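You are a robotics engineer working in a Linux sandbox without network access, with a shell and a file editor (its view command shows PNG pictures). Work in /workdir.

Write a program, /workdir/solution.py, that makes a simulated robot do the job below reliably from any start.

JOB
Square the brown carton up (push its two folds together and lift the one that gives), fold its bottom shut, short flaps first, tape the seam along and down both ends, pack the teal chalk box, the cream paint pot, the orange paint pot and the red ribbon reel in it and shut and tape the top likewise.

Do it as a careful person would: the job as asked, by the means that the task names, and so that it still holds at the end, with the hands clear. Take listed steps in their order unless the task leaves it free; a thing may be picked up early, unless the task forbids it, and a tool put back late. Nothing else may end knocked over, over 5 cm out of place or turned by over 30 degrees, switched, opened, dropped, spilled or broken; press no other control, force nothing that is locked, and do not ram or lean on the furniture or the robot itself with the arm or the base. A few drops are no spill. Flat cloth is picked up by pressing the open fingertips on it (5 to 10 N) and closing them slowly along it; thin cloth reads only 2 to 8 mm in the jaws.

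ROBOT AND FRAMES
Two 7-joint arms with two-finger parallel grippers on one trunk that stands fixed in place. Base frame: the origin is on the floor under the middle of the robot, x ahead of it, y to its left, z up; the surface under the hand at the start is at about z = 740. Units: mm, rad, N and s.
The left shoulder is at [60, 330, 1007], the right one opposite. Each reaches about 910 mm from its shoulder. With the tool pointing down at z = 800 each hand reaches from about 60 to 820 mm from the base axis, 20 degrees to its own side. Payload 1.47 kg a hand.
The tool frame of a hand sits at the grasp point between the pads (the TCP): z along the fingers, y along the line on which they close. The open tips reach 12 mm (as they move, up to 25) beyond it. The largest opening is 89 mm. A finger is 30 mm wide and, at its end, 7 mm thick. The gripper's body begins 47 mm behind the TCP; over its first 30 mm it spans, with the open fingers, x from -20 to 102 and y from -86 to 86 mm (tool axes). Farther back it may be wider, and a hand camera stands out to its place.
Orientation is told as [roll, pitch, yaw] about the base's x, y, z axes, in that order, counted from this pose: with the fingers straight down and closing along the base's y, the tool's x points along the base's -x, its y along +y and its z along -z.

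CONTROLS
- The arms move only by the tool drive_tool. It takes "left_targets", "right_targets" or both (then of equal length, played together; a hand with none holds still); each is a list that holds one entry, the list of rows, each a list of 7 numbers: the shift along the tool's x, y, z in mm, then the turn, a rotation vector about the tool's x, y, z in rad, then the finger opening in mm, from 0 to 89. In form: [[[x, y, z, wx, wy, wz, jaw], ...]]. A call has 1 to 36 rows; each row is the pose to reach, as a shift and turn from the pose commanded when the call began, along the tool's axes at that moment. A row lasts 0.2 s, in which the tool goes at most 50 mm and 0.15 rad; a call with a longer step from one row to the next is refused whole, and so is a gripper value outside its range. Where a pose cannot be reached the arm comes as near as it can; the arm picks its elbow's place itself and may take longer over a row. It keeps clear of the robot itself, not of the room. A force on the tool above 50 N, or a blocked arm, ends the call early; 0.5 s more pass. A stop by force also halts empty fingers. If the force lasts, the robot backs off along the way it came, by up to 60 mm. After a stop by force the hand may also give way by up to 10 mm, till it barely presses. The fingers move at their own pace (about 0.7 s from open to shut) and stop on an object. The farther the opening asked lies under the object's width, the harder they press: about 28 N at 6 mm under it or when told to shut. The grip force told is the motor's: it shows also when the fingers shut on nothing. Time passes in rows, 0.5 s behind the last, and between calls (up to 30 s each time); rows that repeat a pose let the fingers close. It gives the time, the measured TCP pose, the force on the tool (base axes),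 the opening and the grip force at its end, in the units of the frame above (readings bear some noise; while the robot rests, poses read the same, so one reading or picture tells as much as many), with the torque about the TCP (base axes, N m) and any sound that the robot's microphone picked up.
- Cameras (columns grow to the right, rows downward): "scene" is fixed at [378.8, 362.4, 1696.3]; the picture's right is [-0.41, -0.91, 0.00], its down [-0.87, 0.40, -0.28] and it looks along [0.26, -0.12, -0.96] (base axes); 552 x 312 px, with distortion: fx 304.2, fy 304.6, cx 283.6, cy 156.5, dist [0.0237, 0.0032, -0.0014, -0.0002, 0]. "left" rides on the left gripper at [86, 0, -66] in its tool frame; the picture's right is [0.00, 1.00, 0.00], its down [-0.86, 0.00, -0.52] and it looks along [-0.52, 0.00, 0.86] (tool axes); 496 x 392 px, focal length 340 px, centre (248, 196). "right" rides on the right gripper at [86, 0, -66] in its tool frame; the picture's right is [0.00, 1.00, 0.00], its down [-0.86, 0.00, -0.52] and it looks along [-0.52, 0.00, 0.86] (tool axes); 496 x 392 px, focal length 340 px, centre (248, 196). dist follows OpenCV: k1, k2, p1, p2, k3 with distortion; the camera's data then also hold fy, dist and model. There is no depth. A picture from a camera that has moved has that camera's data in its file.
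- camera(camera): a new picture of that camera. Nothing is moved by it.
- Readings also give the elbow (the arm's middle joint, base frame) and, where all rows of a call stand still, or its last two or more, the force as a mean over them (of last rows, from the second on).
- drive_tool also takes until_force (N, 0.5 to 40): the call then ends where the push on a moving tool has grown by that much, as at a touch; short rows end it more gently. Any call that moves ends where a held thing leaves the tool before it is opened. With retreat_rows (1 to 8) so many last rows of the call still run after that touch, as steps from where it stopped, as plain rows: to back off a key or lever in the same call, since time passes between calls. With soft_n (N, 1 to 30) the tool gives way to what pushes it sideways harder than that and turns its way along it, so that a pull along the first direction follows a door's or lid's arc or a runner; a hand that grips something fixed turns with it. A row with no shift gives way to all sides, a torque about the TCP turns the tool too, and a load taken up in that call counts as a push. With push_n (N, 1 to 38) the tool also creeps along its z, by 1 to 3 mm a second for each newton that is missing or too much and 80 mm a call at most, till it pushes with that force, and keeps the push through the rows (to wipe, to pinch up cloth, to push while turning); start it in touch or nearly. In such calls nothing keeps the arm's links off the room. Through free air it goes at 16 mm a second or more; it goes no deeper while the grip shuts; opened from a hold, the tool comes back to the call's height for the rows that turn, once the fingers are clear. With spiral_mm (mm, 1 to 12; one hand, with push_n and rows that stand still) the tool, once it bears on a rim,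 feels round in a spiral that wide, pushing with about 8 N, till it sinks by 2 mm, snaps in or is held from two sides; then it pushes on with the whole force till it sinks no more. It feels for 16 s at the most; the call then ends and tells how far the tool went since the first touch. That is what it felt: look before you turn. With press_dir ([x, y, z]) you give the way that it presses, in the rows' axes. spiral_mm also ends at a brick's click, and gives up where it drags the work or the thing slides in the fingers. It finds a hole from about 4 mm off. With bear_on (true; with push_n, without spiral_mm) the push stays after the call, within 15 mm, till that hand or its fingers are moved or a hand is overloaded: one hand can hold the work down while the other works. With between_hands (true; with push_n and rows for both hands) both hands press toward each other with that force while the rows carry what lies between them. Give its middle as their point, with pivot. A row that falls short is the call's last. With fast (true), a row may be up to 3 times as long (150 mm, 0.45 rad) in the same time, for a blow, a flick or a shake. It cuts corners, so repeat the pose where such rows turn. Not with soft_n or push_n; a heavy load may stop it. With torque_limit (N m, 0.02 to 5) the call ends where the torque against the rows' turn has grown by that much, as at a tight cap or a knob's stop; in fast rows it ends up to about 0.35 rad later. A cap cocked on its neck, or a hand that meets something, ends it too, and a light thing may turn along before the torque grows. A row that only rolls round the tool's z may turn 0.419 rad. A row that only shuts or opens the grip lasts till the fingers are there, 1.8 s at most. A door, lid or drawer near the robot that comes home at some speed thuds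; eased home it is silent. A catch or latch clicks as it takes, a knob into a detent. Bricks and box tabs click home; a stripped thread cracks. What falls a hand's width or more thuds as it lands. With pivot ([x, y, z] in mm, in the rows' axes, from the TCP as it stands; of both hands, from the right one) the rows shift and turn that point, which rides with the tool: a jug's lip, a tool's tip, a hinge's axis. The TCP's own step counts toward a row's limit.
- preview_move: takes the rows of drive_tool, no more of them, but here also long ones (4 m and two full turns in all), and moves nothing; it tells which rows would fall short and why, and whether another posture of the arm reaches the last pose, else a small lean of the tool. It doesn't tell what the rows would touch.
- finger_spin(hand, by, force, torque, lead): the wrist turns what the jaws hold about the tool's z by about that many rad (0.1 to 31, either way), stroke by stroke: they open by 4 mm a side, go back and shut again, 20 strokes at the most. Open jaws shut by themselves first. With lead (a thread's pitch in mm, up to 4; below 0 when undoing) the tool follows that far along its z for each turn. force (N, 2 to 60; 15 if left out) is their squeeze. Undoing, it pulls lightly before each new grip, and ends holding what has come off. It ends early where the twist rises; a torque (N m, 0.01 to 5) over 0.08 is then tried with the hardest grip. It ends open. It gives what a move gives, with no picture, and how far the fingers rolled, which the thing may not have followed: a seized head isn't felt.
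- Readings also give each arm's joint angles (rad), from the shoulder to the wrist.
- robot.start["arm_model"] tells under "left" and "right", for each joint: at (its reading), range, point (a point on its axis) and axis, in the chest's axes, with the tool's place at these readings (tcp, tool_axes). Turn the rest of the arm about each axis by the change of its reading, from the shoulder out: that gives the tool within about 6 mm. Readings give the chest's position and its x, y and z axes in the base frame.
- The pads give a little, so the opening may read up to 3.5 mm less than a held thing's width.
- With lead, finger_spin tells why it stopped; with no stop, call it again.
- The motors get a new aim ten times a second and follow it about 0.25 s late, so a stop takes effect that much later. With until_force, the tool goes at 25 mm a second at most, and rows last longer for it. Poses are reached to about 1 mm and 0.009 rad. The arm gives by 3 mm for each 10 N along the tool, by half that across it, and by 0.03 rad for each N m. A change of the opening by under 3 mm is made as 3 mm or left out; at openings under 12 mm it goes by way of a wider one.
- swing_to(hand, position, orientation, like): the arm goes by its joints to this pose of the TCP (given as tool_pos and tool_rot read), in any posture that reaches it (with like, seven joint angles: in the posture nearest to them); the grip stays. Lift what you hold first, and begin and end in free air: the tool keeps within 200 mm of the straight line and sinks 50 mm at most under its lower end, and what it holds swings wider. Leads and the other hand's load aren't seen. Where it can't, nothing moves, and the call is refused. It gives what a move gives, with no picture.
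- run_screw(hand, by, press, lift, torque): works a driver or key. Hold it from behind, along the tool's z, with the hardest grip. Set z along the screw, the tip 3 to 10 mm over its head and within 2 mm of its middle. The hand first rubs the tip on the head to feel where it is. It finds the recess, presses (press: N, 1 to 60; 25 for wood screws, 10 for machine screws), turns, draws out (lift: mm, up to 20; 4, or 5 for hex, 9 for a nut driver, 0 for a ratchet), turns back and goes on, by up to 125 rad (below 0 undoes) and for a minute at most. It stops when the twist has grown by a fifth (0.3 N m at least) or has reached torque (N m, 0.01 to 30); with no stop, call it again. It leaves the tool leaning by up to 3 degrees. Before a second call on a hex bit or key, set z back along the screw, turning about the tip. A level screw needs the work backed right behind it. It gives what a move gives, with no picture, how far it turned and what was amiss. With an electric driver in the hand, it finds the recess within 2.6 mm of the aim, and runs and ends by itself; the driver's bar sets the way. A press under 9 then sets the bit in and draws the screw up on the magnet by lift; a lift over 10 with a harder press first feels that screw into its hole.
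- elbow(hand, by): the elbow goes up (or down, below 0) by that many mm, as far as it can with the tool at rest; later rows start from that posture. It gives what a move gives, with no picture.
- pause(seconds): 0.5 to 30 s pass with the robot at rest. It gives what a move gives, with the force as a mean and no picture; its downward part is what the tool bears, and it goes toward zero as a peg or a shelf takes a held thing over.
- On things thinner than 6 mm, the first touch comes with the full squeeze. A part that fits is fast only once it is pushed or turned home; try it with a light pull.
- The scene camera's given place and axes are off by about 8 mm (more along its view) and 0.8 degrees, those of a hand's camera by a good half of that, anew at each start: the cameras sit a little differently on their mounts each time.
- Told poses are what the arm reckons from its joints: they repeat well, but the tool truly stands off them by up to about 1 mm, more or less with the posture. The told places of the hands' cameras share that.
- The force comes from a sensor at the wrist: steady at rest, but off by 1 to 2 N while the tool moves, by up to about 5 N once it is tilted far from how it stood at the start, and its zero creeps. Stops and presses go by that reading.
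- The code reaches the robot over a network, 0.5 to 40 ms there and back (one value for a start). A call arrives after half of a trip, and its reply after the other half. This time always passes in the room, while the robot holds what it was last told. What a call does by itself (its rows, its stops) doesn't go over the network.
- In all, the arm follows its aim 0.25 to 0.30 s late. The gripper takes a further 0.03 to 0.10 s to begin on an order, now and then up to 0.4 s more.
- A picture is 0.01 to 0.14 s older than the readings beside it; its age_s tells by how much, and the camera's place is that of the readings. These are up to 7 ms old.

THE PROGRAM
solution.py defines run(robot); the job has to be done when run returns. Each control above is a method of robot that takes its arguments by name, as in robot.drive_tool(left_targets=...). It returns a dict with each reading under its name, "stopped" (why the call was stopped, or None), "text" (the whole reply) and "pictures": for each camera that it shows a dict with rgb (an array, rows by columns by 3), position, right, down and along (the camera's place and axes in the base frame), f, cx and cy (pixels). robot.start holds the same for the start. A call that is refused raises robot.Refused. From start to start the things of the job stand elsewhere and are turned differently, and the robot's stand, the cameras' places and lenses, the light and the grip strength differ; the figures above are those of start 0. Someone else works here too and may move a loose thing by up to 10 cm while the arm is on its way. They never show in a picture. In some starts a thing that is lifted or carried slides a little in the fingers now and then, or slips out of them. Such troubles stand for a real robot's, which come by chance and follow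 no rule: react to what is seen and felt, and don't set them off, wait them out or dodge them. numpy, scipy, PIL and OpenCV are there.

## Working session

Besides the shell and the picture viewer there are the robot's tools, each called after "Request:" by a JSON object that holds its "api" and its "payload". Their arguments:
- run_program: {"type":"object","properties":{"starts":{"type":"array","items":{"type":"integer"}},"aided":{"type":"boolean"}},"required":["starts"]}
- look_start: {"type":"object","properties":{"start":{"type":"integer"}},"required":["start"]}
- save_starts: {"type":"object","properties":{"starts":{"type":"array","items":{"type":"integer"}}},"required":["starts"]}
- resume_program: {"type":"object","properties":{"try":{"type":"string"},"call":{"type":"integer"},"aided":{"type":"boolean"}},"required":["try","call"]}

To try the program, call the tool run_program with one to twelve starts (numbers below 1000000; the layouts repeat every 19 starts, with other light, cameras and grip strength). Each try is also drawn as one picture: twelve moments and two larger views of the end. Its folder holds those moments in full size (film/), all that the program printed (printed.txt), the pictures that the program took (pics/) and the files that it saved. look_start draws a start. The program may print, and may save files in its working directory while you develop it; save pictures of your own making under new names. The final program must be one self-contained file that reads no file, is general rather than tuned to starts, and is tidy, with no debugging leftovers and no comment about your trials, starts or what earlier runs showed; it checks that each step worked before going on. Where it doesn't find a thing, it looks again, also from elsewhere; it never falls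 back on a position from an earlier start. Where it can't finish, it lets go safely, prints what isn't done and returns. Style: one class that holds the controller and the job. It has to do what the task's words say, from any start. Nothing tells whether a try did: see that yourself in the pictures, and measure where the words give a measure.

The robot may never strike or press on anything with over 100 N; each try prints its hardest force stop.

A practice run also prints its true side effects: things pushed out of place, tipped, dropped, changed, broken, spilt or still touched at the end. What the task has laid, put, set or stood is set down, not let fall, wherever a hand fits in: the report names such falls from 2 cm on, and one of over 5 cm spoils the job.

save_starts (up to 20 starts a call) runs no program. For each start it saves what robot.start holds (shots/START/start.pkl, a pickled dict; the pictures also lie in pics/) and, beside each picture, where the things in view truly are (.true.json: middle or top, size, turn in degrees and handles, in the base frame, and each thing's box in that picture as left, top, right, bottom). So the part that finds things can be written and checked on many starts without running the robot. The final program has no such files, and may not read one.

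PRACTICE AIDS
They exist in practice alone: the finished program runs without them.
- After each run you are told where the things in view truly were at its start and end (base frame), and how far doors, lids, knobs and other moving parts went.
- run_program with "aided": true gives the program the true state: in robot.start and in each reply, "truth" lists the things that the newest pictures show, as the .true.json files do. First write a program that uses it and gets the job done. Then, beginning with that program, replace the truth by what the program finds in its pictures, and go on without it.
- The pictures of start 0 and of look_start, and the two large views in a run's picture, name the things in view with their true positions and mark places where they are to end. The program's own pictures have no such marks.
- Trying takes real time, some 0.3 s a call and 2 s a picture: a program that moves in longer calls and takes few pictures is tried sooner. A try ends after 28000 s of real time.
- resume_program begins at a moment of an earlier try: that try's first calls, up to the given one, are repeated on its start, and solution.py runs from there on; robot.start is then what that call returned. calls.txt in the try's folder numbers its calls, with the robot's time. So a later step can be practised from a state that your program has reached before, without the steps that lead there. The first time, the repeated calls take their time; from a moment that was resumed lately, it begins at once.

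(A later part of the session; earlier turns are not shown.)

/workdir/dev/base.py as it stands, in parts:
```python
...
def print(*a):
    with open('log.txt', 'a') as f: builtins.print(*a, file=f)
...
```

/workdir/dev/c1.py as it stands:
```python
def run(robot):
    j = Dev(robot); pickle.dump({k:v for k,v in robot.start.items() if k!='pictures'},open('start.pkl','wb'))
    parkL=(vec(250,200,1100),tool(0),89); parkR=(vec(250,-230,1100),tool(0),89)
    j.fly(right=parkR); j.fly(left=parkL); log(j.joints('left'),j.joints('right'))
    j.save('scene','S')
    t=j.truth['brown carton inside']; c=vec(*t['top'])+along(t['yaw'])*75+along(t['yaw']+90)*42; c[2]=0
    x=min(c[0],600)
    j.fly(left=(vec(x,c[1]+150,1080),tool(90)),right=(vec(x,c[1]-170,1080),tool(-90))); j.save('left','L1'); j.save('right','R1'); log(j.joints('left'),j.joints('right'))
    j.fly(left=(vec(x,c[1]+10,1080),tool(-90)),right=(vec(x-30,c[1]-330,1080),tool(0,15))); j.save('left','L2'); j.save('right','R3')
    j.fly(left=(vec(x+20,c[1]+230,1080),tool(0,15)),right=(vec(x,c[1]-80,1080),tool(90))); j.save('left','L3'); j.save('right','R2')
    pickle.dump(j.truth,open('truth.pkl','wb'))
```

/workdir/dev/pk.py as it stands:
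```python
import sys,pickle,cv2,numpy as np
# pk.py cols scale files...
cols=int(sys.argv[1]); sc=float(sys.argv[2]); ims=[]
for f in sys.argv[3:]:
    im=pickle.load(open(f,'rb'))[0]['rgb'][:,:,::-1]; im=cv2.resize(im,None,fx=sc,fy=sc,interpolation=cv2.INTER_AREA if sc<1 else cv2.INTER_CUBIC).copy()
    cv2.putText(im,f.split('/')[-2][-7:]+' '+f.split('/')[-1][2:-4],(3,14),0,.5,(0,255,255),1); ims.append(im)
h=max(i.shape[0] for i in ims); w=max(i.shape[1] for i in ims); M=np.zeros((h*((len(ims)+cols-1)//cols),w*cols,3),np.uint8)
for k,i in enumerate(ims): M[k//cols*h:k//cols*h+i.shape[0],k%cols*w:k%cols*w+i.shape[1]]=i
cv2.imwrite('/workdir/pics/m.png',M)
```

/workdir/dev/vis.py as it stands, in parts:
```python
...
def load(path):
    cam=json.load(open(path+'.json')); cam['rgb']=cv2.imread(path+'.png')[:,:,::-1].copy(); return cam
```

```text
truly, at the start (base frame, mm): brown carton middle [635.0, 150.0, 742.0], turned -90.0 degrees; teal chalk box middle [574.0, 448.0, 752.0], turned -136.0 degrees; brown carton inside top [593.0, 150.0, 818.0], turned -90.0 degrees; cream paint pot middle [720.0, 313.0, 767.0], turned 111.0 degrees; orange paint pot middle [801.0, 269.0, 767.0], turned -42.0 degrees; red ribbon reel middle [821.0, 410.0, 755.0], turned -167.0 degrees; brown carton back bottom flap middle [549.0, 0.0, 751.0], turned to 0.0 degrees (shut 90.0, open 0.0); brown carton back wall middle [635.0, 0.0, 751.0], turned to 178.0 degrees (shut 90.0, open 0.0); brown carton front bottom flap middle [549.0, 150.0, 742.0], turned to 0.0 degrees (shut 90.0, open 0.0); brown carton left bottom flap middle [553.0, 185.0, 748.0], turned to 0.0 degrees (shut 90.0, open 0.0); brown carton left wall middle [635.0, 185.0, 748.0], turned to 2.0 degrees (shut 90.0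, open 0.0); brown carton back top flap middle [721.0, 0.0, 751.0], turned to 0.0 degrees (shut 90.0, open 0.0); brown carton front top flap middle [721.0, 150.0, 742.0], turned to 0.0 degrees (shut 90.0, open 0.0); brown carton left top flap middle [717.0, 185.0, 748.0], turned to 0.0 degrees (shut 90.0, open 0.0); red tape gun middle [669.0, -246.0, 769.0], turned 10.0 degrees
truly, at the end (base frame, mm): brown carton middle [635.0, 150.0, 742.0], turned -90.0 degrees; teal chalk box middle [574.0, 448.0, 752.0], turned -136.0 degrees; brown carton inside top [593.0, 150.0, 818.0], turned -90.0 degrees; cream paint pot middle [720.0, 313.0, 767.0], turned 111.0 degrees; orange paint pot middle [801.0, 269.0, 767.0], turned -42.0 degrees; red ribbon reel middle [821.0, 410.0, 755.0], turned -167.0 degrees; brown carton back wall middle [635.0, 0.0, 751.0], turned to 178.0 degrees (shut 90.0, open 0.0); brown carton back bottom flap middle [549.0, 0.0, 751.0], turned to 0.0 degrees (shut 90.0, open 0.0); brown carton back top flap middle [721.0, 0.0, 751.0], turned to 0.0 degrees (shut 90.0, open 0.0); brown carton left wall middle [635.0, 185.0, 748.0], turned to 2.0 degrees (shut 90.0, open 0.0); brown carton left bottom flap middle [553.0, 185.0, 748.0], turned to 0.0 degrees (shut 90.0, open 0.0); brown carton left top flap middle [717.0, 185.0, 748.0], turned to 0.0 degrees (shut 90.0, open 0.0); brown carton front bottom flap middle [549.0, 150.0, 742.0], turned to 0.0 degrees (shut 90.0, open 0.0); brown carton front top flap middle [721.0, 150.0, 742.0], turned to 0.0 degrees (shut 90.0, open 0.0); red tape gun middle [669.0, -246.0, 769.0], turned 10.0 degrees
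truly, parts that move: brown carton back bottom flap turns from 90 (shut) to 0 (open) degrees: 0 at the start, 0 to 0 on the way, 0 at the end; brown carton back wall turns from 90 (shut) to 0 (open) degrees: 178 at the start, 178 to 178 on the way, 178 at the end; brown carton front bottom flap turns from 90 (shut) to 0 (open) degrees: 0 at the start, 0 to 0 on the way, 0 at the end; brown carton left bottom flap turns from 90 (shut) to 0 (open) degrees: 0 at the start, 0 to 0 on the way, 0 at the end; brown carton left wall turns from 90 (shut) to 0 (open) degrees: 2 at the start, 2 to 2 on the way, 2 at the end; brown carton back top flap turns from 90 (shut) to 0 (open) degrees: 0 at the start, 0 to 0 on the way, 0 at the end; brown carton front top flap turns from 90 (shut) to 0 (open) degrees: 0 at the start, 0 to 0 on the way, 0 at the end; brown carton left top flap turns from 90 (shut) to 0 (open) degrees: 0 at the start, 0 to 0 on the way, 0 at the end

start 12: the program ran to its end; ended at 28 s after 12 calls; force stops 0; side effects: none; picture: runs/049_start12/film.png
truly, at the start (base frame, mm): brown carton middle [499.0, 85.0, 742.0], turned -103.0 degrees; teal chalk box middle [439.0, 304.0, 752.0], turned -133.0 degrees; brown carton inside top [458.0, 95.0, 818.0], turned -103.0 degrees; cream paint pot middle [408.0, 406.0, 767.0], turned -46.0 degrees; orange paint pot middle [663.0, 336.0, 767.0], turned -145.0 degrees; red ribbon reel middle [345.0, 239.0, 755.0], turned -87.0 degrees; brown carton back wall middle [465.0, -61.0, 751.0], turned to 178.0 degrees (shut 90.0, open 0.0); brown carton back bottom flap middle [381.0, -41.0, 751.0], turned to 0.0 degrees (shut 90.0, open 0.0); brown carton left wall middle [507.0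, 119.0, 748.0], turned to 2.0 degrees (shut 90.0, open 0.0); brown carton front bottom flap middle [415.0, 105.0, 742.0], turned to 0.0 degrees (shut 90.0, open 0.0); brown carton left bottom flap middle [427.0, 138.0, 748.0], turned to 0.0 degrees (shut 90.0, open 0.0); brown carton back top flap middle [549.0, -81.0, 751.0], turned to 0.0 degrees (shut 90.0, open 0.0); brown carton front top flap middle [583.0, 65.0, 742.0], turned to 0.0 degrees (shut 90.0, open 0.0); brown carton left top flap middle [588.0, 100.0, 748.0], turned to 0.0 degrees (shut 90.0, open 0.0); carton leaflet middle [815.0, -18.0, 873.0], turned -87.0 degrees; red tape gun middle [501.0, -317.0, 769.0], turned 23.0 degrees
truly, at the end (base frame, mm): brown carton middle [499.0, 85.0, 742.0], turned -103.0 degrees; teal chalk box middle [439.0, 304.0, 752.0], turned -133.0 degrees; brown carton inside top [458.0, 95.0, 818.0], turned -103.0 degrees; cream paint pot middle [408.0, 406.0, 767.0], turned -46.0 degrees; orange paint pot middle [663.0, 336.0, 767.0], turned -145.0 degrees; red ribbon reel middle [345.0, 239.0, 755.0], turned -87.0 degrees; brown carton back wall middle [465.0, -61.0, 751.0], turned to 178.0 degrees (shut 90.0, open 0.0); brown carton back top flap middle [549.0, -81.0, 751.0], turned to 0.0 degrees (shut 90.0, open 0.0); brown carton back bottom flap middle [381.0, -41.0, 751.0], turned to 0.0 degrees (shut 90.0, open 0.0); brown carton left wall middle [507.0, 119.0, 748.0], turned to 2.0 degrees (shut 90.0, open 0.0); brown carton left bottom flap middle [427.0, 138.0, 748.0], turned to 0.0 degrees (shut 90.0, open 0.0); brown carton left top flap middle [588.0, 100.0, 748.0], turned to 0.0 degrees (shut 90.0, open 0.0); brown carton front bottom flap middle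 [415.0, 105.0, 742.0], turned to 0.0 degrees (shut 90.0, open 0.0); brown carton front top flap middle [583.0, 65.0, 742.0], turned to 0.0 degrees (shut 90.0, open 0.0); red tape gun middle [501.0, -317.0, 769.0], turned 23.0 degrees; carton leaflet middle [815.0, -18.0, 873.0], turned -87.0 degrees
truly, parts that move: brown carton back wall turns from 90 (shut) to 0 (open) degrees: 178 at the start, 178 to 178 on the way, 178 at the end; brown carton back bottom flap turns from 90 (shut) to 0 (open) degrees: 0 at the start, 0 to 0 on the way, 0 at the end; brown carton left wall turns from 90 (shut) to 0 (open) degrees: 2 at the start, 2 to 2 on the way, 2 at the end; brown carton front bottom flap turns from 90 (shut) to 0 (open) degrees: 0 at the start, 0 to 0 on the way, 0 at the end; brown carton left bottom flap turns from 90 (shut) to 0 (open) degrees: 0 at the start, 0 to 0 on the way, 0 at the end; brown carton back top flap turns from 90 (shut) to 0 (open) degrees: 0 at the start, 0 to 0 on the way, 0 at the end; brown carton front top flap turns from 90 (shut) to 0 (open) degrees: 0 at the start, 0 to 0 on the way, 0 at the end; brown carton left top flap turns from 90 (shut) to 0 (open) degrees: 0 at the start, 0 to 0 on the way, 0 at the end

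start 13: the program ran to its end; ended at 28 s after 12 calls; force stops 0; side effects: none; picture: runs/049_start13/film.png
truly, at the start (base frame, mm): brown carton middle [403.0, 96.0, 742.0], turned -93.0 degrees; teal chalk box middle [439.0, 274.0, 752.0], turned 166.0 degrees; brown carton inside top [361.0, 98.0, 818.0], turned -93.0 degrees; cream paint pot middle [393.0, 383.0, 767.0], turned -48.0 degrees; orange paint pot middle [291.0, 385.0, 767.0], turned 25.0 degrees; red ribbon reel middle [642.0, 326.0, 755.0], turned -141.0 degrees; brown carton front top flap middle [489.0, 91.0, 742.0], turned to 0.0 degrees (shut 90.0, open 0.0); brown carton back top flap middle [481.0, -58.0, 751.0], turned to 0.0 degrees (shut 90.0, open 0.0); brown carton left top flap middle [487.0, 127.0, 748.0], turned to 0.0 degrees (shut 90.0, open 0.0); brown carton back wall middle [395.0, -54.0, 751.0], turned to 178.0 degrees (shut 90.0, open 0.0); brown carton left wall middle [405.0, 131.0, 748.0], turned to 2.0 degrees (shut 90.0, open 0.0); brown carton front bottom flap middle [316.0, 101.0, 742.0], turned to 0.0 degrees (shut 90.0, open 0.0); brown carton left bottom flap middle [322.0, 136.0, 748.0], turned to 0.0 degrees (shut 90.0, open 0.0); brown carton back bottom flap middle [308.0, -49.0, 751.0], turned to 0.0 degrees (shut 90.0, open 0.0); carton leaflet middle [766.0, -31.0, 873.0], turned -90.0 degrees; red tape gun middle [449.0, -345.0, 769.0], turned 4.0 degrees
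truly, at the end (base frame, mm): brown carton middle [403.0, 96.0, 742.0], turned -93.0 degrees; teal chalk box middle [439.0, 274.0, 752.0], turned 166.0 degrees; brown carton inside top [361.0, 98.0, 818.0], turned -93.0 degrees; cream paint pot middle [393.0, 383.0, 767.0], turned -48.0 degrees; orange paint pot middle [291.0, 385.0, 767.0], turned 25.0 degrees; red ribbon reel middle [642.0, 326.0, 755.0], turned -141.0 degrees; brown carton back wall middle [395.0, -54.0, 751.0], turned to 178.0 degrees (shut 90.0, open 0.0); brown carton back top flap middle [481.0, -58.0, 751.0], turned to 0.0 degrees (shut 90.0, open 0.0); brown carton back bottom flap middle [308.0, -49.0, 751.0], turned to 0.0 degrees (shut 90.0, open 0.0); brown carton left wall middle [405.0, 131.0, 748.0], turned to 2.0 degrees (shut 90.0, open 0.0); brown carton left top flap middle [487.0, 127.0, 748.0], turned to 0.0 degrees (shut 90.0, open 0.0); brown carton left bottom flap middle [322.0, 136.0, 748.0], turned to 0.0 degrees (shut 90.0, open 0.0); brown carton front top flap middle [489.0, 91.0, 742.0], turned to 0.0 degrees (shut 90.0, open 0.0); brown carton front bottom flap middle [316.0, 101.0, 742.0], turned to 0.0 degrees (shut 90.0, open 0.0); red tape gun middle [449.0, -345.0, 769.0], turned 4.0 degrees; carton leaflet middle [766.0, -31.0, 873.0], turned -90.0 degrees
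truly, parts that move: brown carton front top flap turns from 90 (shut) to 0 (open) degrees: 0 at the start, 0 to 0 on the way, 0 at the end; brown carton back top flap turns from 90 (shut) to 0 (open) degrees: 0 at the start, 0 to 0 on the way, 0 at the end; brown carton left top flap turns from 90 (shut) to 0 (open) degrees: 0 at the start, 0 to 0 on the way, 0 at the end; brown carton back wall turns from 90 (shut) to 0 (open) degrees: 178 at the start, 178 to 178 on the way, 178 at the end; brown carton left wall turns from 90 (shut) to 0 (open) degrees: 2 at the start, 2 to 2 on the way, 2 at the end; brown carton front bottom flap turns from 90 (shut) to 0 (open) degrees: 0 at the start, 0 to 0 on the way, 0 at the end; brown carton left bottom flap turns from 90 (shut) to 0 (open) degrees: 0 at the start, 0 to 0 on the way, 0 at the end; brown carton back bottom flap turns from 90 (shut) to 0 (open) degrees: 0 at the start, 0 to 0 on the way, 0 at the end

start 14: the program ran to its end; ended at 29 s after 12 calls; force stops 0; side effects: none; picture: runs/049_start14/film.png
truly, at the start (base frame, mm): brown carton middle [396.0, 70.0, 742.0], turned -58.0 degrees; teal chalk box middle [463.0, 308.0, 752.0], turned 37.0 degrees; brown carton inside top [361.0, 48.0, 818.0], turned -58.0 degrees; cream paint pot middle [397.0, 430.0, 767.0], turned 81.0 degrees; orange paint pot middle [563.0, 365.0, 767.0], turned 0.0 degrees; red ribbon reel middle [356.0, 345.0, 755.0], turned 35.0 degrees; brown carton left wall middle [378.0, 100.0, 748.0], turned to 2.0 degrees (shut 90.0, open 0.0); brown carton left bottom flap middle [308.0, 56.0, 748.0], turned to 0.0 degrees (shut 90.0, open 0.0); brown carton front bottom flap middle [323.0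, 24.0, 742.0], turned to 0.0 degrees (shut 90.0, open 0.0); brown carton back wall middle [476.0, -56.0, 751.0], turned to 178.0 degrees (shut 90.0, open 0.0); brown carton left top flap middle [448.0, 144.0, 748.0], turned to 0.0 degrees (shut 90.0, open 0.0); brown carton back bottom flap middle [403.0, -102.0, 751.0], turned to 0.0 degrees (shut 90.0, open 0.0); brown carton front top flap middle [470.0, 116.0, 742.0], turned to 0.0 degrees (shut 90.0, open 0.0); brown carton back top flap middle [549.0, -10.0, 751.0], turned to 0.0 degrees (shut 90.0, open 0.0); red tape gun middle [482.0, -296.0, 769.0], turned 31.0 degrees
truly, at the end (base frame, mm): teal chalk box middle [463.0, 308.0, 752.0], turned 37.0 degrees; brown carton inside top [361.0, 48.0, 818.0], turned -58.0 degrees; cream paint pot middle [397.0, 430.0, 767.0], turned 81.0 degrees; orange paint pot middle [563.0, 365.0, 767.0], turned 0.0 degrees; red ribbon reel middle [356.0, 345.0, 755.0], turned 35.0 degrees; brown carton back wall middle [476.0, -56.0, 751.0], turned to 178.0 degrees (shut 90.0, open 0.0); brown carton back bottom flap middle [403.0, -102.0, 751.0], turned to 0.0 degrees (shut 90.0, open 0.0); brown carton left top flap middle [448.0, 144.0, 748.0], turned to 0.0 degrees (shut 90.0, open 0.0); brown carton back top flap middle [549.0, -10.0, 751.0], turned to 0.0 degrees (shut 90.0, open 0.0); brown carton front top flap middle [470.0, 116.0, 742.0], turned to 0.0 degrees (shut 90.0, open 0.0); brown carton left wall middle [378.0, 100.0, 748.0], turned to 2.0 degrees (shut 90.0, open 0.0); brown carton front bottom flap middle [323.0, 24.0, 742.0], turned to 0.0 degrees (shut 90.0, open 0.0); brown carton left bottom flap middle [308.0, 56.0, 748.0], turned to 0.0 degrees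 (shut 90.0, open 0.0); red tape gun middle [482.0, -296.0, 769.0], turned 31.0 degrees; carton leaflet middle [769.0, -57.0, 873.0], turned -91.0 degrees
truly, parts that move: brown carton left wall turns from 90 (shut) to 0 (open) degrees: 2 at the start, 2 to 2 on the way, 2 at the end; brown carton left bottom flap turns from 90 (shut) to 0 (open) degrees: 0 at the start, 0 to 0 on the way, 0 at the end; brown carton front bottom flap turns from 90 (shut) to 0 (open) degrees: 0 at the start, 0 to 0 on the way, 0 at the end; brown carton back wall turns from 90 (shut) to 0 (open) degrees: 178 at the start, 178 to 178 on the way, 178 at the end; brown carton left top flap turns from 90 (shut) to 0 (open) degrees: 0 at the start, 0 to 0 on the way, 0 at the end; brown carton back bottom flap turns from 90 (shut) to 0 (open) degrees: 0 at the start, 0 to 0 on the way, 0 at the end; brown carton front top flap turns from 90 (shut) to 0 (open) degrees: 0 at the start, 0 to 0 on the way, 0 at the end; brown carton back top flap turns from 90 (shut) to 0 (open) degrees: 0 at the start, 0 to 0 on the way, 0 at the end

start 15: the program ran to its end; ended at 28 s after 12 calls; force stops 0; side effects: none; picture: runs/049_start15/film.png
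truly, at the start (base frame, mm): brown carton middle [557.0, 173.0, 742.0], turned -110.0 degrees; teal chalk box middle [396.0, 341.0, 752.0], turned 107.0 degrees; brown carton inside top [517.0, 187.0, 818.0], turned -110.0 degrees; cream paint pot middle [457.0, 469.0, 767.0], turned 103.0 degrees; orange paint pot middle [552.0, 428.0, 767.0], turned 108.0 degrees; red ribbon reel middle [724.0, 413.0, 755.0], turned -141.0 degrees; brown carton back bottom flap middle [425.0, 61.0, 751.0], turned to 0.0 degrees (shut 90.0, open 0.0); brown carton back wall middle [506.0, 32.0, 751.0], turned to 178.0 degrees (shut 90.0, open 0.0); brown carton left bottom flap middle [491.0, 234.0, 748.0], turned to 0.0 degrees (shut 90.0, open 0.0); brown carton front bottom flap middle [476.0, 202.0, 742.0], turned to 0.0 degrees (shut 90.0, open 0.0); brown carton back top flap middle [587.0, 3.0, 751.0], turned to 0.0 degrees (shut 90.0, open 0.0); brown carton left wall middle [569.0, 206.0, 748.0], turned to 2.0 degrees (shut 90.0, open 0.0); brown carton front top flap middle [638.0, 144.0, 742.0], turned to 0.0 degrees (shut 90.0, open 0.0); brown carton left top flap middle [646.0, 178.0, 748.0], turned to 0.0 degrees (shut 90.0, open 0.0)
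truly, at the end (base frame, mm): brown carton middle [557.0, 173.0, 742.0], turned -110.0 degrees; teal chalk box middle [396.0, 341.0, 752.0], turned 107.0 degrees; brown carton inside top [517.0, 187.0, 818.0], turned -110.0 degrees; cream paint pot middle [457.0, 469.0, 767.0], turned 103.0 degrees; orange paint pot middle [552.0, 428.0, 767.0], turned 108.0 degrees; red ribbon reel middle [724.0, 413.0, 755.0], turned -141.0 degrees; brown carton back wall middle [506.0, 32.0, 751.0], turned to 178.0 degrees (shut 90.0, open 0.0); brown carton back top flap middle [587.0, 3.0, 751.0], turned to 0.0 degrees (shut 90.0, open 0.0); brown carton back bottom flap middle [425.0, 61.0, 751.0], turned to 0.0 degrees (shut 90.0, open 0.0); brown carton left bottom flap middle [491.0, 234.0, 748.0], turned to 0.0 degrees (shut 90.0, open 0.0); brown carton left wall middle [569.0, 206.0, 748.0], turned to 2.0 degrees (shut 90.0, open 0.0); brown carton front bottom flap middle [476.0, 202.0, 742.0], turned to 0.0 degrees (shut 90.0, open 0.0); brown carton front top flap middle [638.0, 144.0, 742.0], turned to 0.0 degrees (shut 90.0, open 0.0); brown carton left top flap middle [646.0, 178.0, 748.0], turned to 0.0 degrees (shut 90.0, open 0.0); red tape gun middle [598.0, -231.0, 769.0], turned 5.0 degrees; carton leaflet middle [849.0, 90.0, 873.0], turned -91.0 degrees
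truly, parts that move: brown carton back bottom flap turns from 90 (shut) to 0 (open) degrees: 0 at the start, 0 to 0 on the way, 0 at the end; brown carton back wall turns from 90 (shut) to 0 (open) degrees: 178 at the start, 178 to 178 on the way, 178 at the end; brown carton left bottom flap turns from 90 (shut) to 0 (open) degrees: 0 at the start, 0 to 0 on the way, 0 at the end; brown carton front bottom flap turns from 90 (shut) to 0 (open) degrees: 0 at the start, 0 to 0 on the way, 0 at the end; brown carton back top flap turns from 90 (shut) to 0 (open) degrees: 0 at the start, 0 to 0 on the way, 0 at the end; brown carton left wall turns from 90 (shut) to 0 (open) degrees: 2 at the start, 2 to 2 on the way, 2 at the end; brown carton front top flap turns from 90 (shut) to 0 (open) degrees: 0 at the start, 0 to 0 on the way, 0 at the end; brown carton left top flap turns from 90 (shut) to 0 (open) degrees: 0 at the start, 0 to 0 on the way, 0 at the end

start 16: the program ran to its end; ended at 28 s after 12 calls; force stops 0; side effects: none; picture: runs/049_start16/film.png
truly, at the start (base frame, mm): brown carton middle [485.0, 150.0, 742.0], turned -90.0 degrees; teal chalk box middle [566.0, 488.0, 752.0], turned -26.0 degrees; brown carton inside top [443.0, 150.0, 818.0], turned -90.0 degrees; cream paint pot middle [349.0, 390.0, 767.0], turned -175.0 degrees; orange paint pot middle [674.0, 435.0, 767.0], turned -33.0 degrees; red ribbon reel middle [712.0, 340.0, 755.0], turned -7.0 degrees; brown carton back wall middle [485.0, 0.0, 751.0], turned to 178.0 degrees (shut 90.0, open 0.0); brown carton back bottom flap middle [399.0, 0.0, 751.0], turned to 0.0 degrees (shut 90.0, open 0.0); brown carton front bottom flap middle [399.0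, 150.0, 742.0], turned to 0.0 degrees (shut 90.0, open 0.0); brown carton left wall middle [485.0, 185.0, 748.0], turned to 2.0 degrees (shut 90.0, open 0.0); brown carton left bottom flap middle [403.0, 185.0, 748.0], turned to 0.0 degrees (shut 90.0, open 0.0); brown carton back top flap middle [571.0, 0.0, 751.0], turned to 0.0 degrees (shut 90.0, open 0.0); brown carton front top flap middle [571.0, 150.0, 742.0], turned to 0.0 degrees (shut 90.0, open 0.0); brown carton left top flap middle [567.0, 185.0, 748.0], turned to 0.0 degrees (shut 90.0, open 0.0); carton leaflet middle [824.0, 75.0, 873.0], turned -90.0 degrees; red tape gun middle [519.0, -246.0, 769.0], turned 10.0 degrees
truly, at the end (base frame, mm): brown carton middle [485.0, 150.0, 742.0], turned -90.0 degrees; teal chalk box middle [566.0, 488.0, 752.0], turned -26.0 degrees; brown carton inside top [443.0, 150.0, 818.0], turned -90.0 degrees; cream paint pot middle [349.0, 390.0, 767.0], turned -175.0 degrees; orange paint pot middle [674.0, 435.0, 767.0], turned -33.0 degrees; red ribbon reel middle [712.0, 340.0, 755.0], turned -7.0 degrees; brown carton back wall middle [485.0, 0.0, 751.0], turned to 178.0 degrees (shut 90.0, open 0.0); brown carton back top flap middle [571.0, 0.0, 751.0], turned to 0.0 degrees (shut 90.0, open 0.0); brown carton back bottom flap middle [399.0, 0.0, 751.0], turned to 0.0 degrees (shut 90.0, open 0.0); brown carton left wall middle [485.0, 185.0, 748.0], turned to 2.0 degrees (shut 90.0, open 0.0); brown carton left top flap middle [567.0, 185.0, 748.0], turned to 0.0 degrees (shut 90.0, open 0.0); brown carton left bottom flap middle [403.0, 185.0, 748.0], turned to 0.0 degrees (shut 90.0, open 0.0); brown carton front top flap middle [571.0, 150.0, 742.0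], turned to 0.0 degrees (shut 90.0, open 0.0); brown carton front bottom flap middle [399.0, 150.0, 742.0], turned to 0.0 degrees (shut 90.0, open 0.0); red tape gun middle [519.0, -246.0, 769.0], turned 10.0 degrees; carton leaflet middle [824.0, 75.0, 873.0], turned -90.0 degrees
truly, parts that move: brown carton back wall turns from 90 (shut) to 0 (open) degrees: 178 at the start, 178 to 178 on the way, 178 at the end; brown carton back bottom flap turns from 90 (shut) to 0 (open) degrees: 0 at the start, 0 to 0 on the way, 0 at the end; brown carton front bottom flap turns from 90 (shut) to 0 (open) degrees: 0 at the start, 0 to 0 on the way, 0 at the end; brown carton left wall turns from 90 (shut) to 0 (open) degrees: 2 at the start, 2 to 2 on the way, 2 at the end; brown carton left bottom flap turns from 90 (shut) to 0 (open) degrees: 0 at the start, 0 to 0 on the way, 0 at the end; brown carton back top flap turns from 90 (shut) to 0 (open) degrees: 0 at the start, 0 to 0 on the way, 0 at the end; brown carton front top flap turns from 90 (shut) to 0 (open) degrees: 0 at the start, 0 to 0 on the way, 0 at the end; brown carton left top flap turns from 90 (shut) to 0 (open) degrees: 0 at the start, 0 to 0 on the way, 0 at the end

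start 17: the program ran to its end; ended at 28 s after 12 calls; force stops 0; side effects: none; picture: runs/049_start17/film.png
truly, at the start (base frame, mm): brown carton middle [622.0, 97.0, 742.0], turned -91.0 degrees; teal chalk box middle [451.0, 262.0, 752.0], turned 90.0 degrees; brown carton inside top [580.0, 98.0, 819.0], turned -91.0 degrees; cream paint pot middle [804.0, 307.0, 767.0], turned -110.0 degrees; orange paint pot middle [450.0, 367.0, 767.0], turned 104.0 degrees; red ribbon reel middle [635.0, 312.0, 755.0], turned -96.0 degrees; brown carton back bottom flap middle [532.0, -51.0, 751.0], turned to 0.0 degrees (shut 90.0, open 0.0); brown carton back wall middle [618.0, -53.0, 751.0], turned to 178.0 degrees (shut 90.0, open 0.0); brown carton front bottom flap middle [535.0, 99.0, 742.0], turned to -0.0 degrees (shut 90.0, open 0.0); brown carton left bottom flap middle [540.0, 134.0, 748.0], turned to 0.0 degrees (shut 90.0, open 0.0); brown carton back top flap middle [704.0, -55.0, 751.0], turned to 0.0 degrees (shut 90.0, open 0.0); red tape gun middle [619.0, -274.0, 769.0], turned 17.0 degrees; brown carton left wall middle [623.0, 132.0, 748.0], turned to 2.0 degrees (shut 90.0, open 0.0); brown carton front top flap middle [708.0, 95.0, 742.0], turned to -0.0 degrees (shut 90.0, open 0.0); brown carton left top flap middle [705.0, 130.0, 748.0], turned to 0.0 degrees (shut 90.0, open 0.0)
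truly, at the end (base frame, mm): brown carton middle [622.0, 97.0, 742.0], turned -91.0 degrees; teal chalk box middle [451.0, 262.0, 752.0], turned 90.0 degrees; brown carton inside top [580.0, 98.0, 819.0], turned -91.0 degrees; cream paint pot middle [804.0, 307.0, 767.0], turned -110.0 degrees; orange paint pot middle [450.0, 367.0, 767.0], turned 104.0 degrees; red ribbon reel middle [635.0, 312.0, 755.0], turned -96.0 degrees; brown carton back wall middle [618.0, -53.0, 751.0], turned to 178.0 degrees (shut 90.0, open 0.0); brown carton back bottom flap middle [532.0, -51.0, 751.0], turned to 0.0 degrees (shut 90.0, open 0.0); brown carton back top flap middle [704.0, -55.0, 751.0], turned to 0.0 degrees (shut 90.0, open 0.0); brown carton left wall middle [623.0, 132.0, 748.0], turned to 2.0 degrees (shut 90.0, open 0.0); brown carton left bottom flap middle [540.0, 134.0, 748.0], turned to 0.0 degrees (shut 90.0, open 0.0); brown carton left top flap middle [705.0, 130.0, 748.0], turned to 0.0 degrees (shut 90.0, open 0.0); red tape gun middle [619.0, -274.0, 769.0], turned 17.0 degrees; brown carton front bottom flap middle [535.0, 99.0, 742.0], turned to -0.0 degrees (shut 90.0, open 0.0); brown carton front top flap middle [708.0, 95.0, 742.0], turned to -0.0 degrees (shut 90.0, open 0.0); carton leaflet middle [958.0, -11.0, 873.0], turned -93.0 degrees
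truly, parts that move: brown carton back bottom flap turns from 90 (shut) to 0 (open) degrees: 0 at the start, 0 to 0 on the way, 0 at the end; brown carton back wall turns from 90 (shut) to 0 (open) degrees: 178 at the start, 178 to 178 on the way, 178 at the end; brown carton front bottom flap turns from 90 (shut) to 0 (open) degrees: -0 at the start, -0 to -0 on the way, -0 at the end; brown carton left bottom flap turns from 90 (shut) to 0 (open) degrees: 0 at the start, 0 to 0 on the way, 0 at the end; brown carton back top flap turns from 90 (shut) to 0 (open) degrees: 0 at the start, 0 to 0 on the way, 0 at the end; brown carton left wall turns from 90 (shut) to 0 (open) degrees: 2 at the start, 2 to 2 on the way, 2 at the end; brown carton front top flap turns from 90 (shut) to 0 (open) degrees: -0 at the start, -0 to -0 on the way, -0 at the end; brown carton left top flap turns from 90 (shut) to 0 (open) degrees: 0 at the start, 0 to 0 on the way, 0 at the end

start 18: the program ran to its end; ended at 28 s after 12 calls; force stops 0; side effects: none; picture: runs/049_start18/film.png
truly, at the start (base frame, mm): brown carton middle [508.0, 186.0, 742.0], turned -85.0 degrees; teal chalk box middle [629.0, 416.0, 752.0], turned -108.0 degrees; brown carton inside top [466.0, 182.0, 818.0], turned -85.0 degrees; cream paint pot middle [440.0, 359.0, 767.0], turned 104.0 degrees; orange paint pot middle [446.0, 534.0, 767.0], turned 25.0 degrees; red ribbon reel middle [528.0, 463.0, 755.0], turned -174.0 degrees; brown carton back bottom flap middle [435.0, 29.0, 751.0], turned to 0.0 degrees (shut 90.0, open 0.0); brown carton left bottom flap middle [422.0, 213.0, 748.0], turned to 0.0 degrees (shut 90.0, open 0.0); brown carton front bottom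 flap middle [422.0, 178.0, 742.0], turned to 0.0 degrees (shut 90.0, open 0.0); brown carton back wall middle [521.0, 36.0, 751.0], turned to 178.0 degrees (shut 90.0, open 0.0); brown carton left wall middle [505.0, 221.0, 748.0], turned to 2.0 degrees (shut 90.0, open 0.0); brown carton back top flap middle [607.0, 44.0, 751.0], turned to 0.0 degrees (shut 90.0, open 0.0); red tape gun middle [487.0, -146.0, 769.0], turned 12.0 degrees; brown carton front top flap middle [594.0, 194.0, 742.0], turned to 0.0 degrees (shut 90.0, open 0.0); brown carton left top flap middle [587.0, 228.0, 748.0], turned to 0.0 degrees (shut 90.0, open 0.0)
truly, at the end (base frame, mm): brown carton middle [508.0, 186.0, 742.0], turned -85.0 degrees; teal chalk box middle [629.0, 416.0, 752.0], turned -108.0 degrees; brown carton inside top [466.0, 182.0, 818.0], turned -85.0 degrees; cream paint pot middle [440.0, 359.0, 767.0], turned 104.0 degrees; orange paint pot middle [446.0, 534.0, 767.0], turned 25.0 degrees; red ribbon reel middle [528.0, 463.0, 755.0], turned -174.0 degrees; brown carton back wall middle [521.0, 36.0, 751.0], turned to 178.0 degrees (shut 90.0, open 0.0); brown carton back bottom flap middle [435.0, 29.0, 751.0], turned to 0.0 degrees (shut 90.0, open 0.0); brown carton back top flap middle [607.0, 44.0, 751.0], turned to 0.0 degrees (shut 90.0, open 0.0); brown carton left wall middle [505.0, 221.0, 748.0], turned to 2.0 degrees (shut 90.0, open 0.0); brown carton left top flap middle [587.0, 228.0, 748.0], turned to 0.0 degrees (shut 90.0, open 0.0); red tape gun middle [487.0, -146.0, 769.0], turned 12.0 degrees; brown carton left bottom flap middle [422.0, 213.0, 748.0], turned to 0.0 degrees (shut 90.0, open 0.0); brown carton front top flap middle [594.0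, 194.0, 742.0], turned to 0.0 degrees (shut 90.0, open 0.0); brown carton front bottom flap middle [422.0, 178.0, 742.0], turned to 0.0 degrees (shut 90.0, open 0.0); carton leaflet middle [831.0, 104.0, 873.0], turned -91.0 degrees
truly, parts that move: brown carton back bottom flap turns from 90 (shut) to 0 (open) degrees: 0 at the start, 0 to 0 on the way, 0 at the end; brown carton left bottom flap turns from 90 (shut) to 0 (open) degrees: 0 at the start, 0 to 0 on the way, 0 at the end; brown carton front bottom flap turns from 90 (shut) to 0 (open) degrees: 0 at the start, 0 to 0 on the way, 0 at the end; brown carton back wall turns from 90 (shut) to 0 (open) degrees: 178 at the start, 178 to 178 on the way, 178 at the end; brown carton left wall turns from 90 (shut) to 0 (open) degrees: 2 at the start, 2 to 2 on the way, 2 at the end; brown carton back top flap turns from 90 (shut) to 0 (open) degrees: 0 at the start, 0 to 0 on the way, 0 at the end; brown carton front top flap turns from 90 (shut) to 0 (open) degrees: 0 at the start, 0 to 0 on the way, 0 at the end; brown carton left top flap turns from 90 (shut) to 0 (open) degrees: 0 at the start, 0 to 0 on the way, 0 at the end
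```

```bash
cd /workdir; mkdir -p sv; for i in $(seq 0 18); do d=$(ls -d runs/04[789]_start$i | tail -1); mkdir -p sv/$i; cp $d/*.pkl sv/$i/; done; python3 dev/pk.py 4 0.85 $(for i in $(seq 0 18); do echo sv/$i/v_S.pkl; done); python3 -c "
import pickle
p=pickle.load(open('sv/3/v_S.pkl','rb'))[0]
print({k:v for k,v in p.items() if k!='rgb'})
p=pickle.load(open('sv/3/v_L1.pkl','rb'))[0]
print({k:v for k,v in p.items() if k!='rgb'})
for i in range(19):
    print(i,[(round(p['f']),p['rgb'].shape[1],p['rgb'].shape[0],p.get('dist') is not None) for p in [pickle.load(open(f'sv/{i}/v_{n}.pkl','rb'))[0] for n in ('S','L1','R1')]])
"
```

```text
{'position': array([ 245.5,  188. , 1797.6]), 'right': array([-0.0296, -0.9996,  0.    ]), 'down': array([-0.954 ,  0.0282, -0.2985]), 'along': array([ 0.2984, -0.0088, -0.9544]), 'f': 424.4, 'cx': 283.6, 'cy': 156.5, 'fy': 425.0, 'dist': array([ 0.0237,  0.0032, -0.0014, -0.0002,  0.    ]), 'model': 'radial', 'age_s': 0.047}
{'position': array([ 506.1,  298.5, 1146.6]), 'right': array([ 1.0e+00,  3.2e-03, -7.0e-04]), 'down': array([ 0.003 , -0.8554,  0.5181]), 'along': array([ 0.001 , -0.5181, -0.8554]), 'f': 339.6, 'cx': 248.0, 'cy': 196.0, 'age_s': 0.041}
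0 [(304, 552, 312, True), (340, 496, 392, False), (340, 496, 392, False)]
1 [(424, 552, 312, True), (340, 496, 392, False), (340, 496, 392, False)]
2 [(424, 552, 312, True), (340, 496, 392, False), (340, 496, 392, False)]
3 [(424, 552, 312, True), (340, 496, 392, False), (340, 496, 392, False)]
4 [(424, 552, 312, True), (340, 496, 392, False), (340, 496, 392, False)]
5 [(424, 552, 312, True), (340, 496, 392, False), (340, 496, 392, False)]
6 [(424, 552, 312, True), (340, 496, 392, False), (340, 496, 392, False)]
7 [(372, 552, 312, True), (340, 496, 392, False), (340, 496, 392, False)]
8 [(338, 552, 312, True), (340, 496, 392, False), (340, 496, 392, False)]
9 [(345, 552, 312, True), (340, 496, 392, False), (340, 496, 392, False)]
10 [(352, 552, 312, True), (340, 496, 392, False), (340, 496, 392, False)]
11 [(390, 552, 312, True), (340, 496, 392, False), (340, 496, 392, False)]
12 [(361, 552, 312, True), (340, 496, 392, False), (340, 496, 392, False)]
13 [(263, 552, 312, True), (340, 496, 392, False), (340, 496, 392, False)]
14 [(312, 552, 312, True), (340, 496, 392, False), (340, 496, 392, False)]
15 [(424, 552, 312, True), (340, 496, 392, False), (340, 496, 392, False)]
16 [(336, 552, 312, True), (340, 496, 392, False), (340, 496, 392, False)]
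17 [(292, 552, 312, True), (340, 496, 392, False), (340, 496, 392, False)]
18 [(267, 552, 312, True), (340, 496, 392, False), (340, 496, 392, False)]
```

View /workdir/pics/m.png

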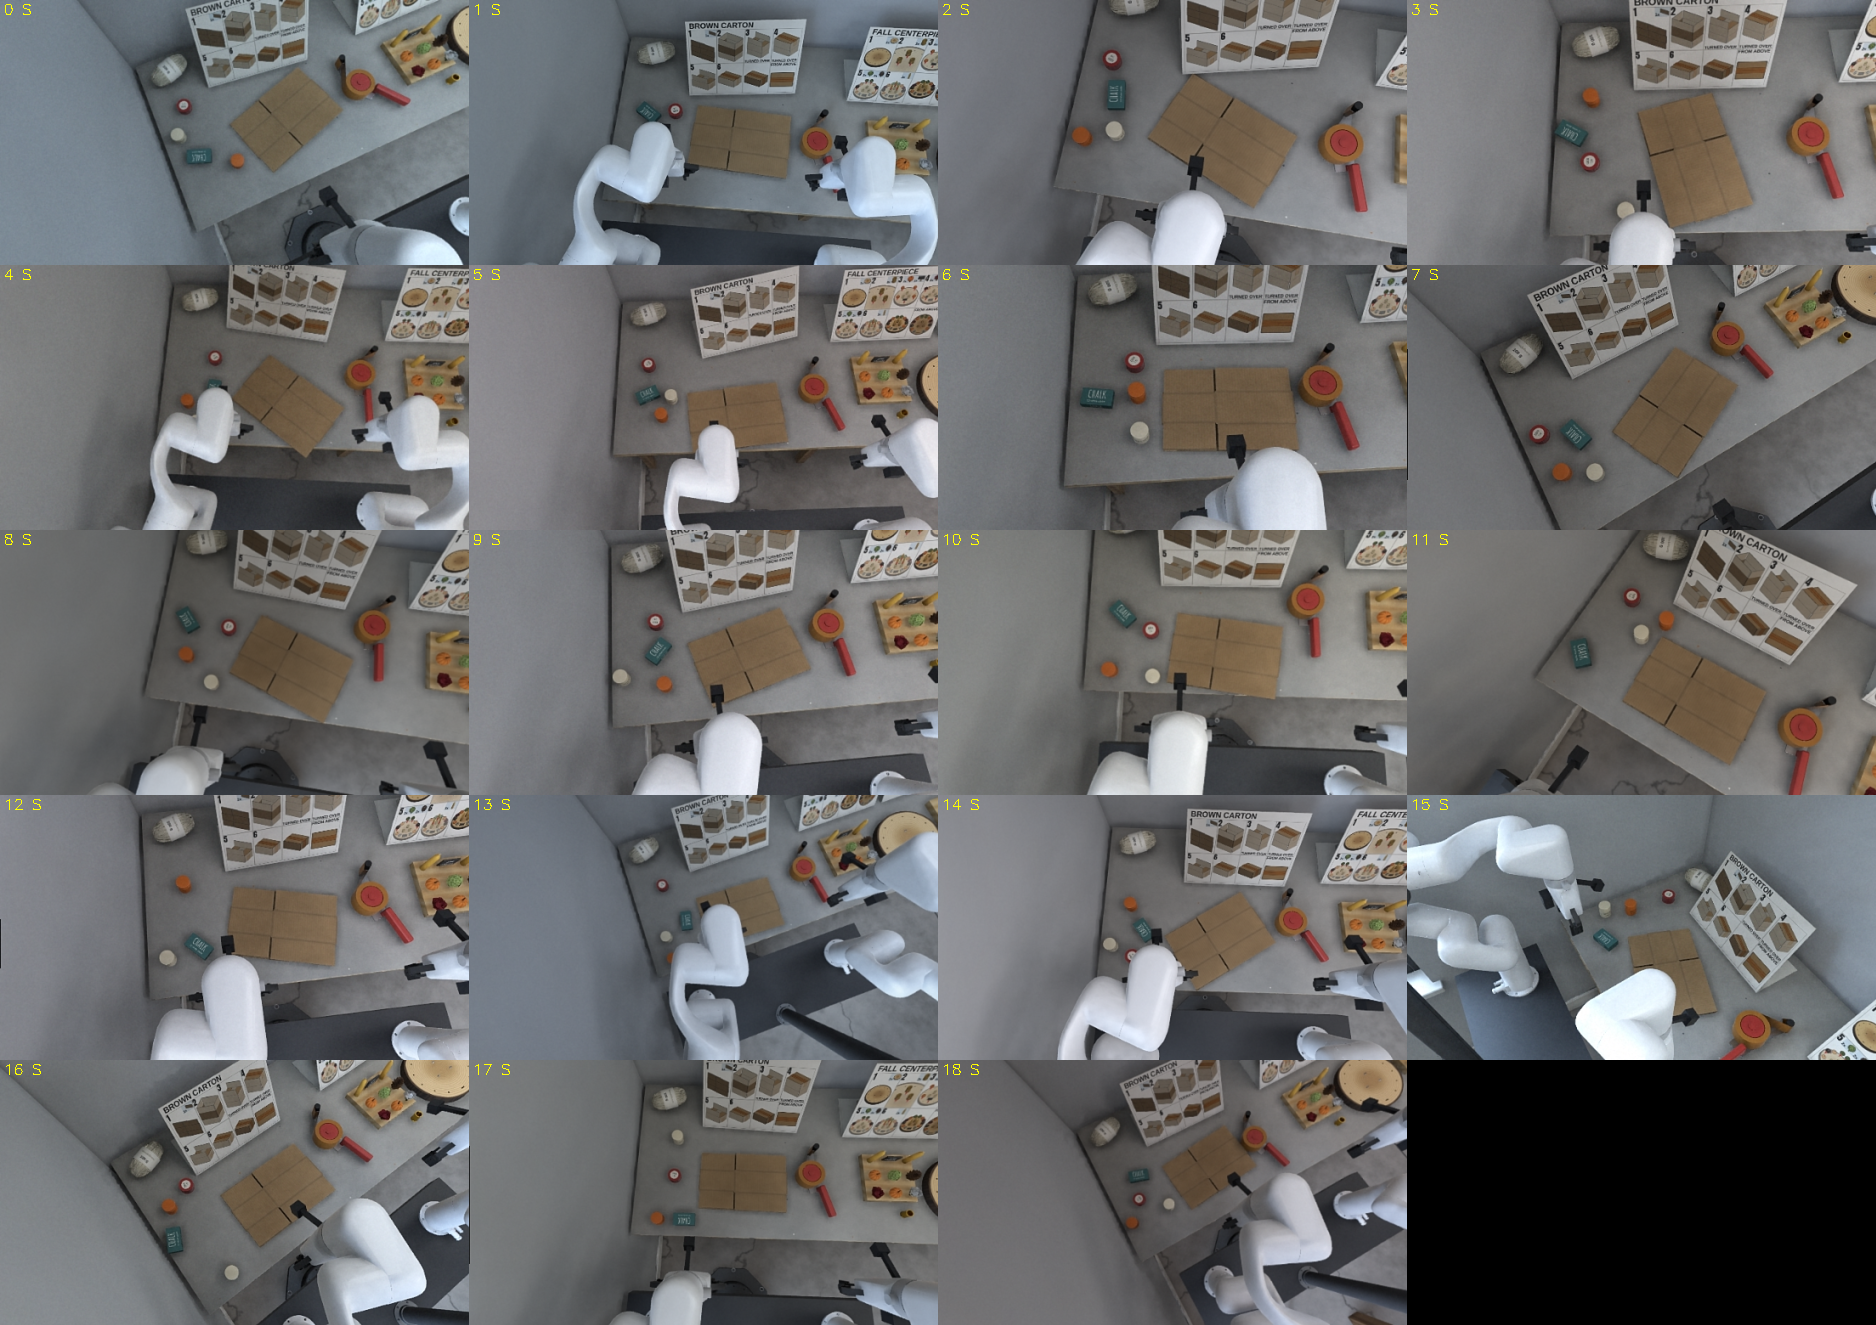

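```bash
cd /workdir; python3 dev/pk.py 7 0.55 $(for i in $(seq 0 18); do echo sv/$i/v_R1.pkl sv/$i/v_L3.pkl; done)
```

```text
(no output)
```

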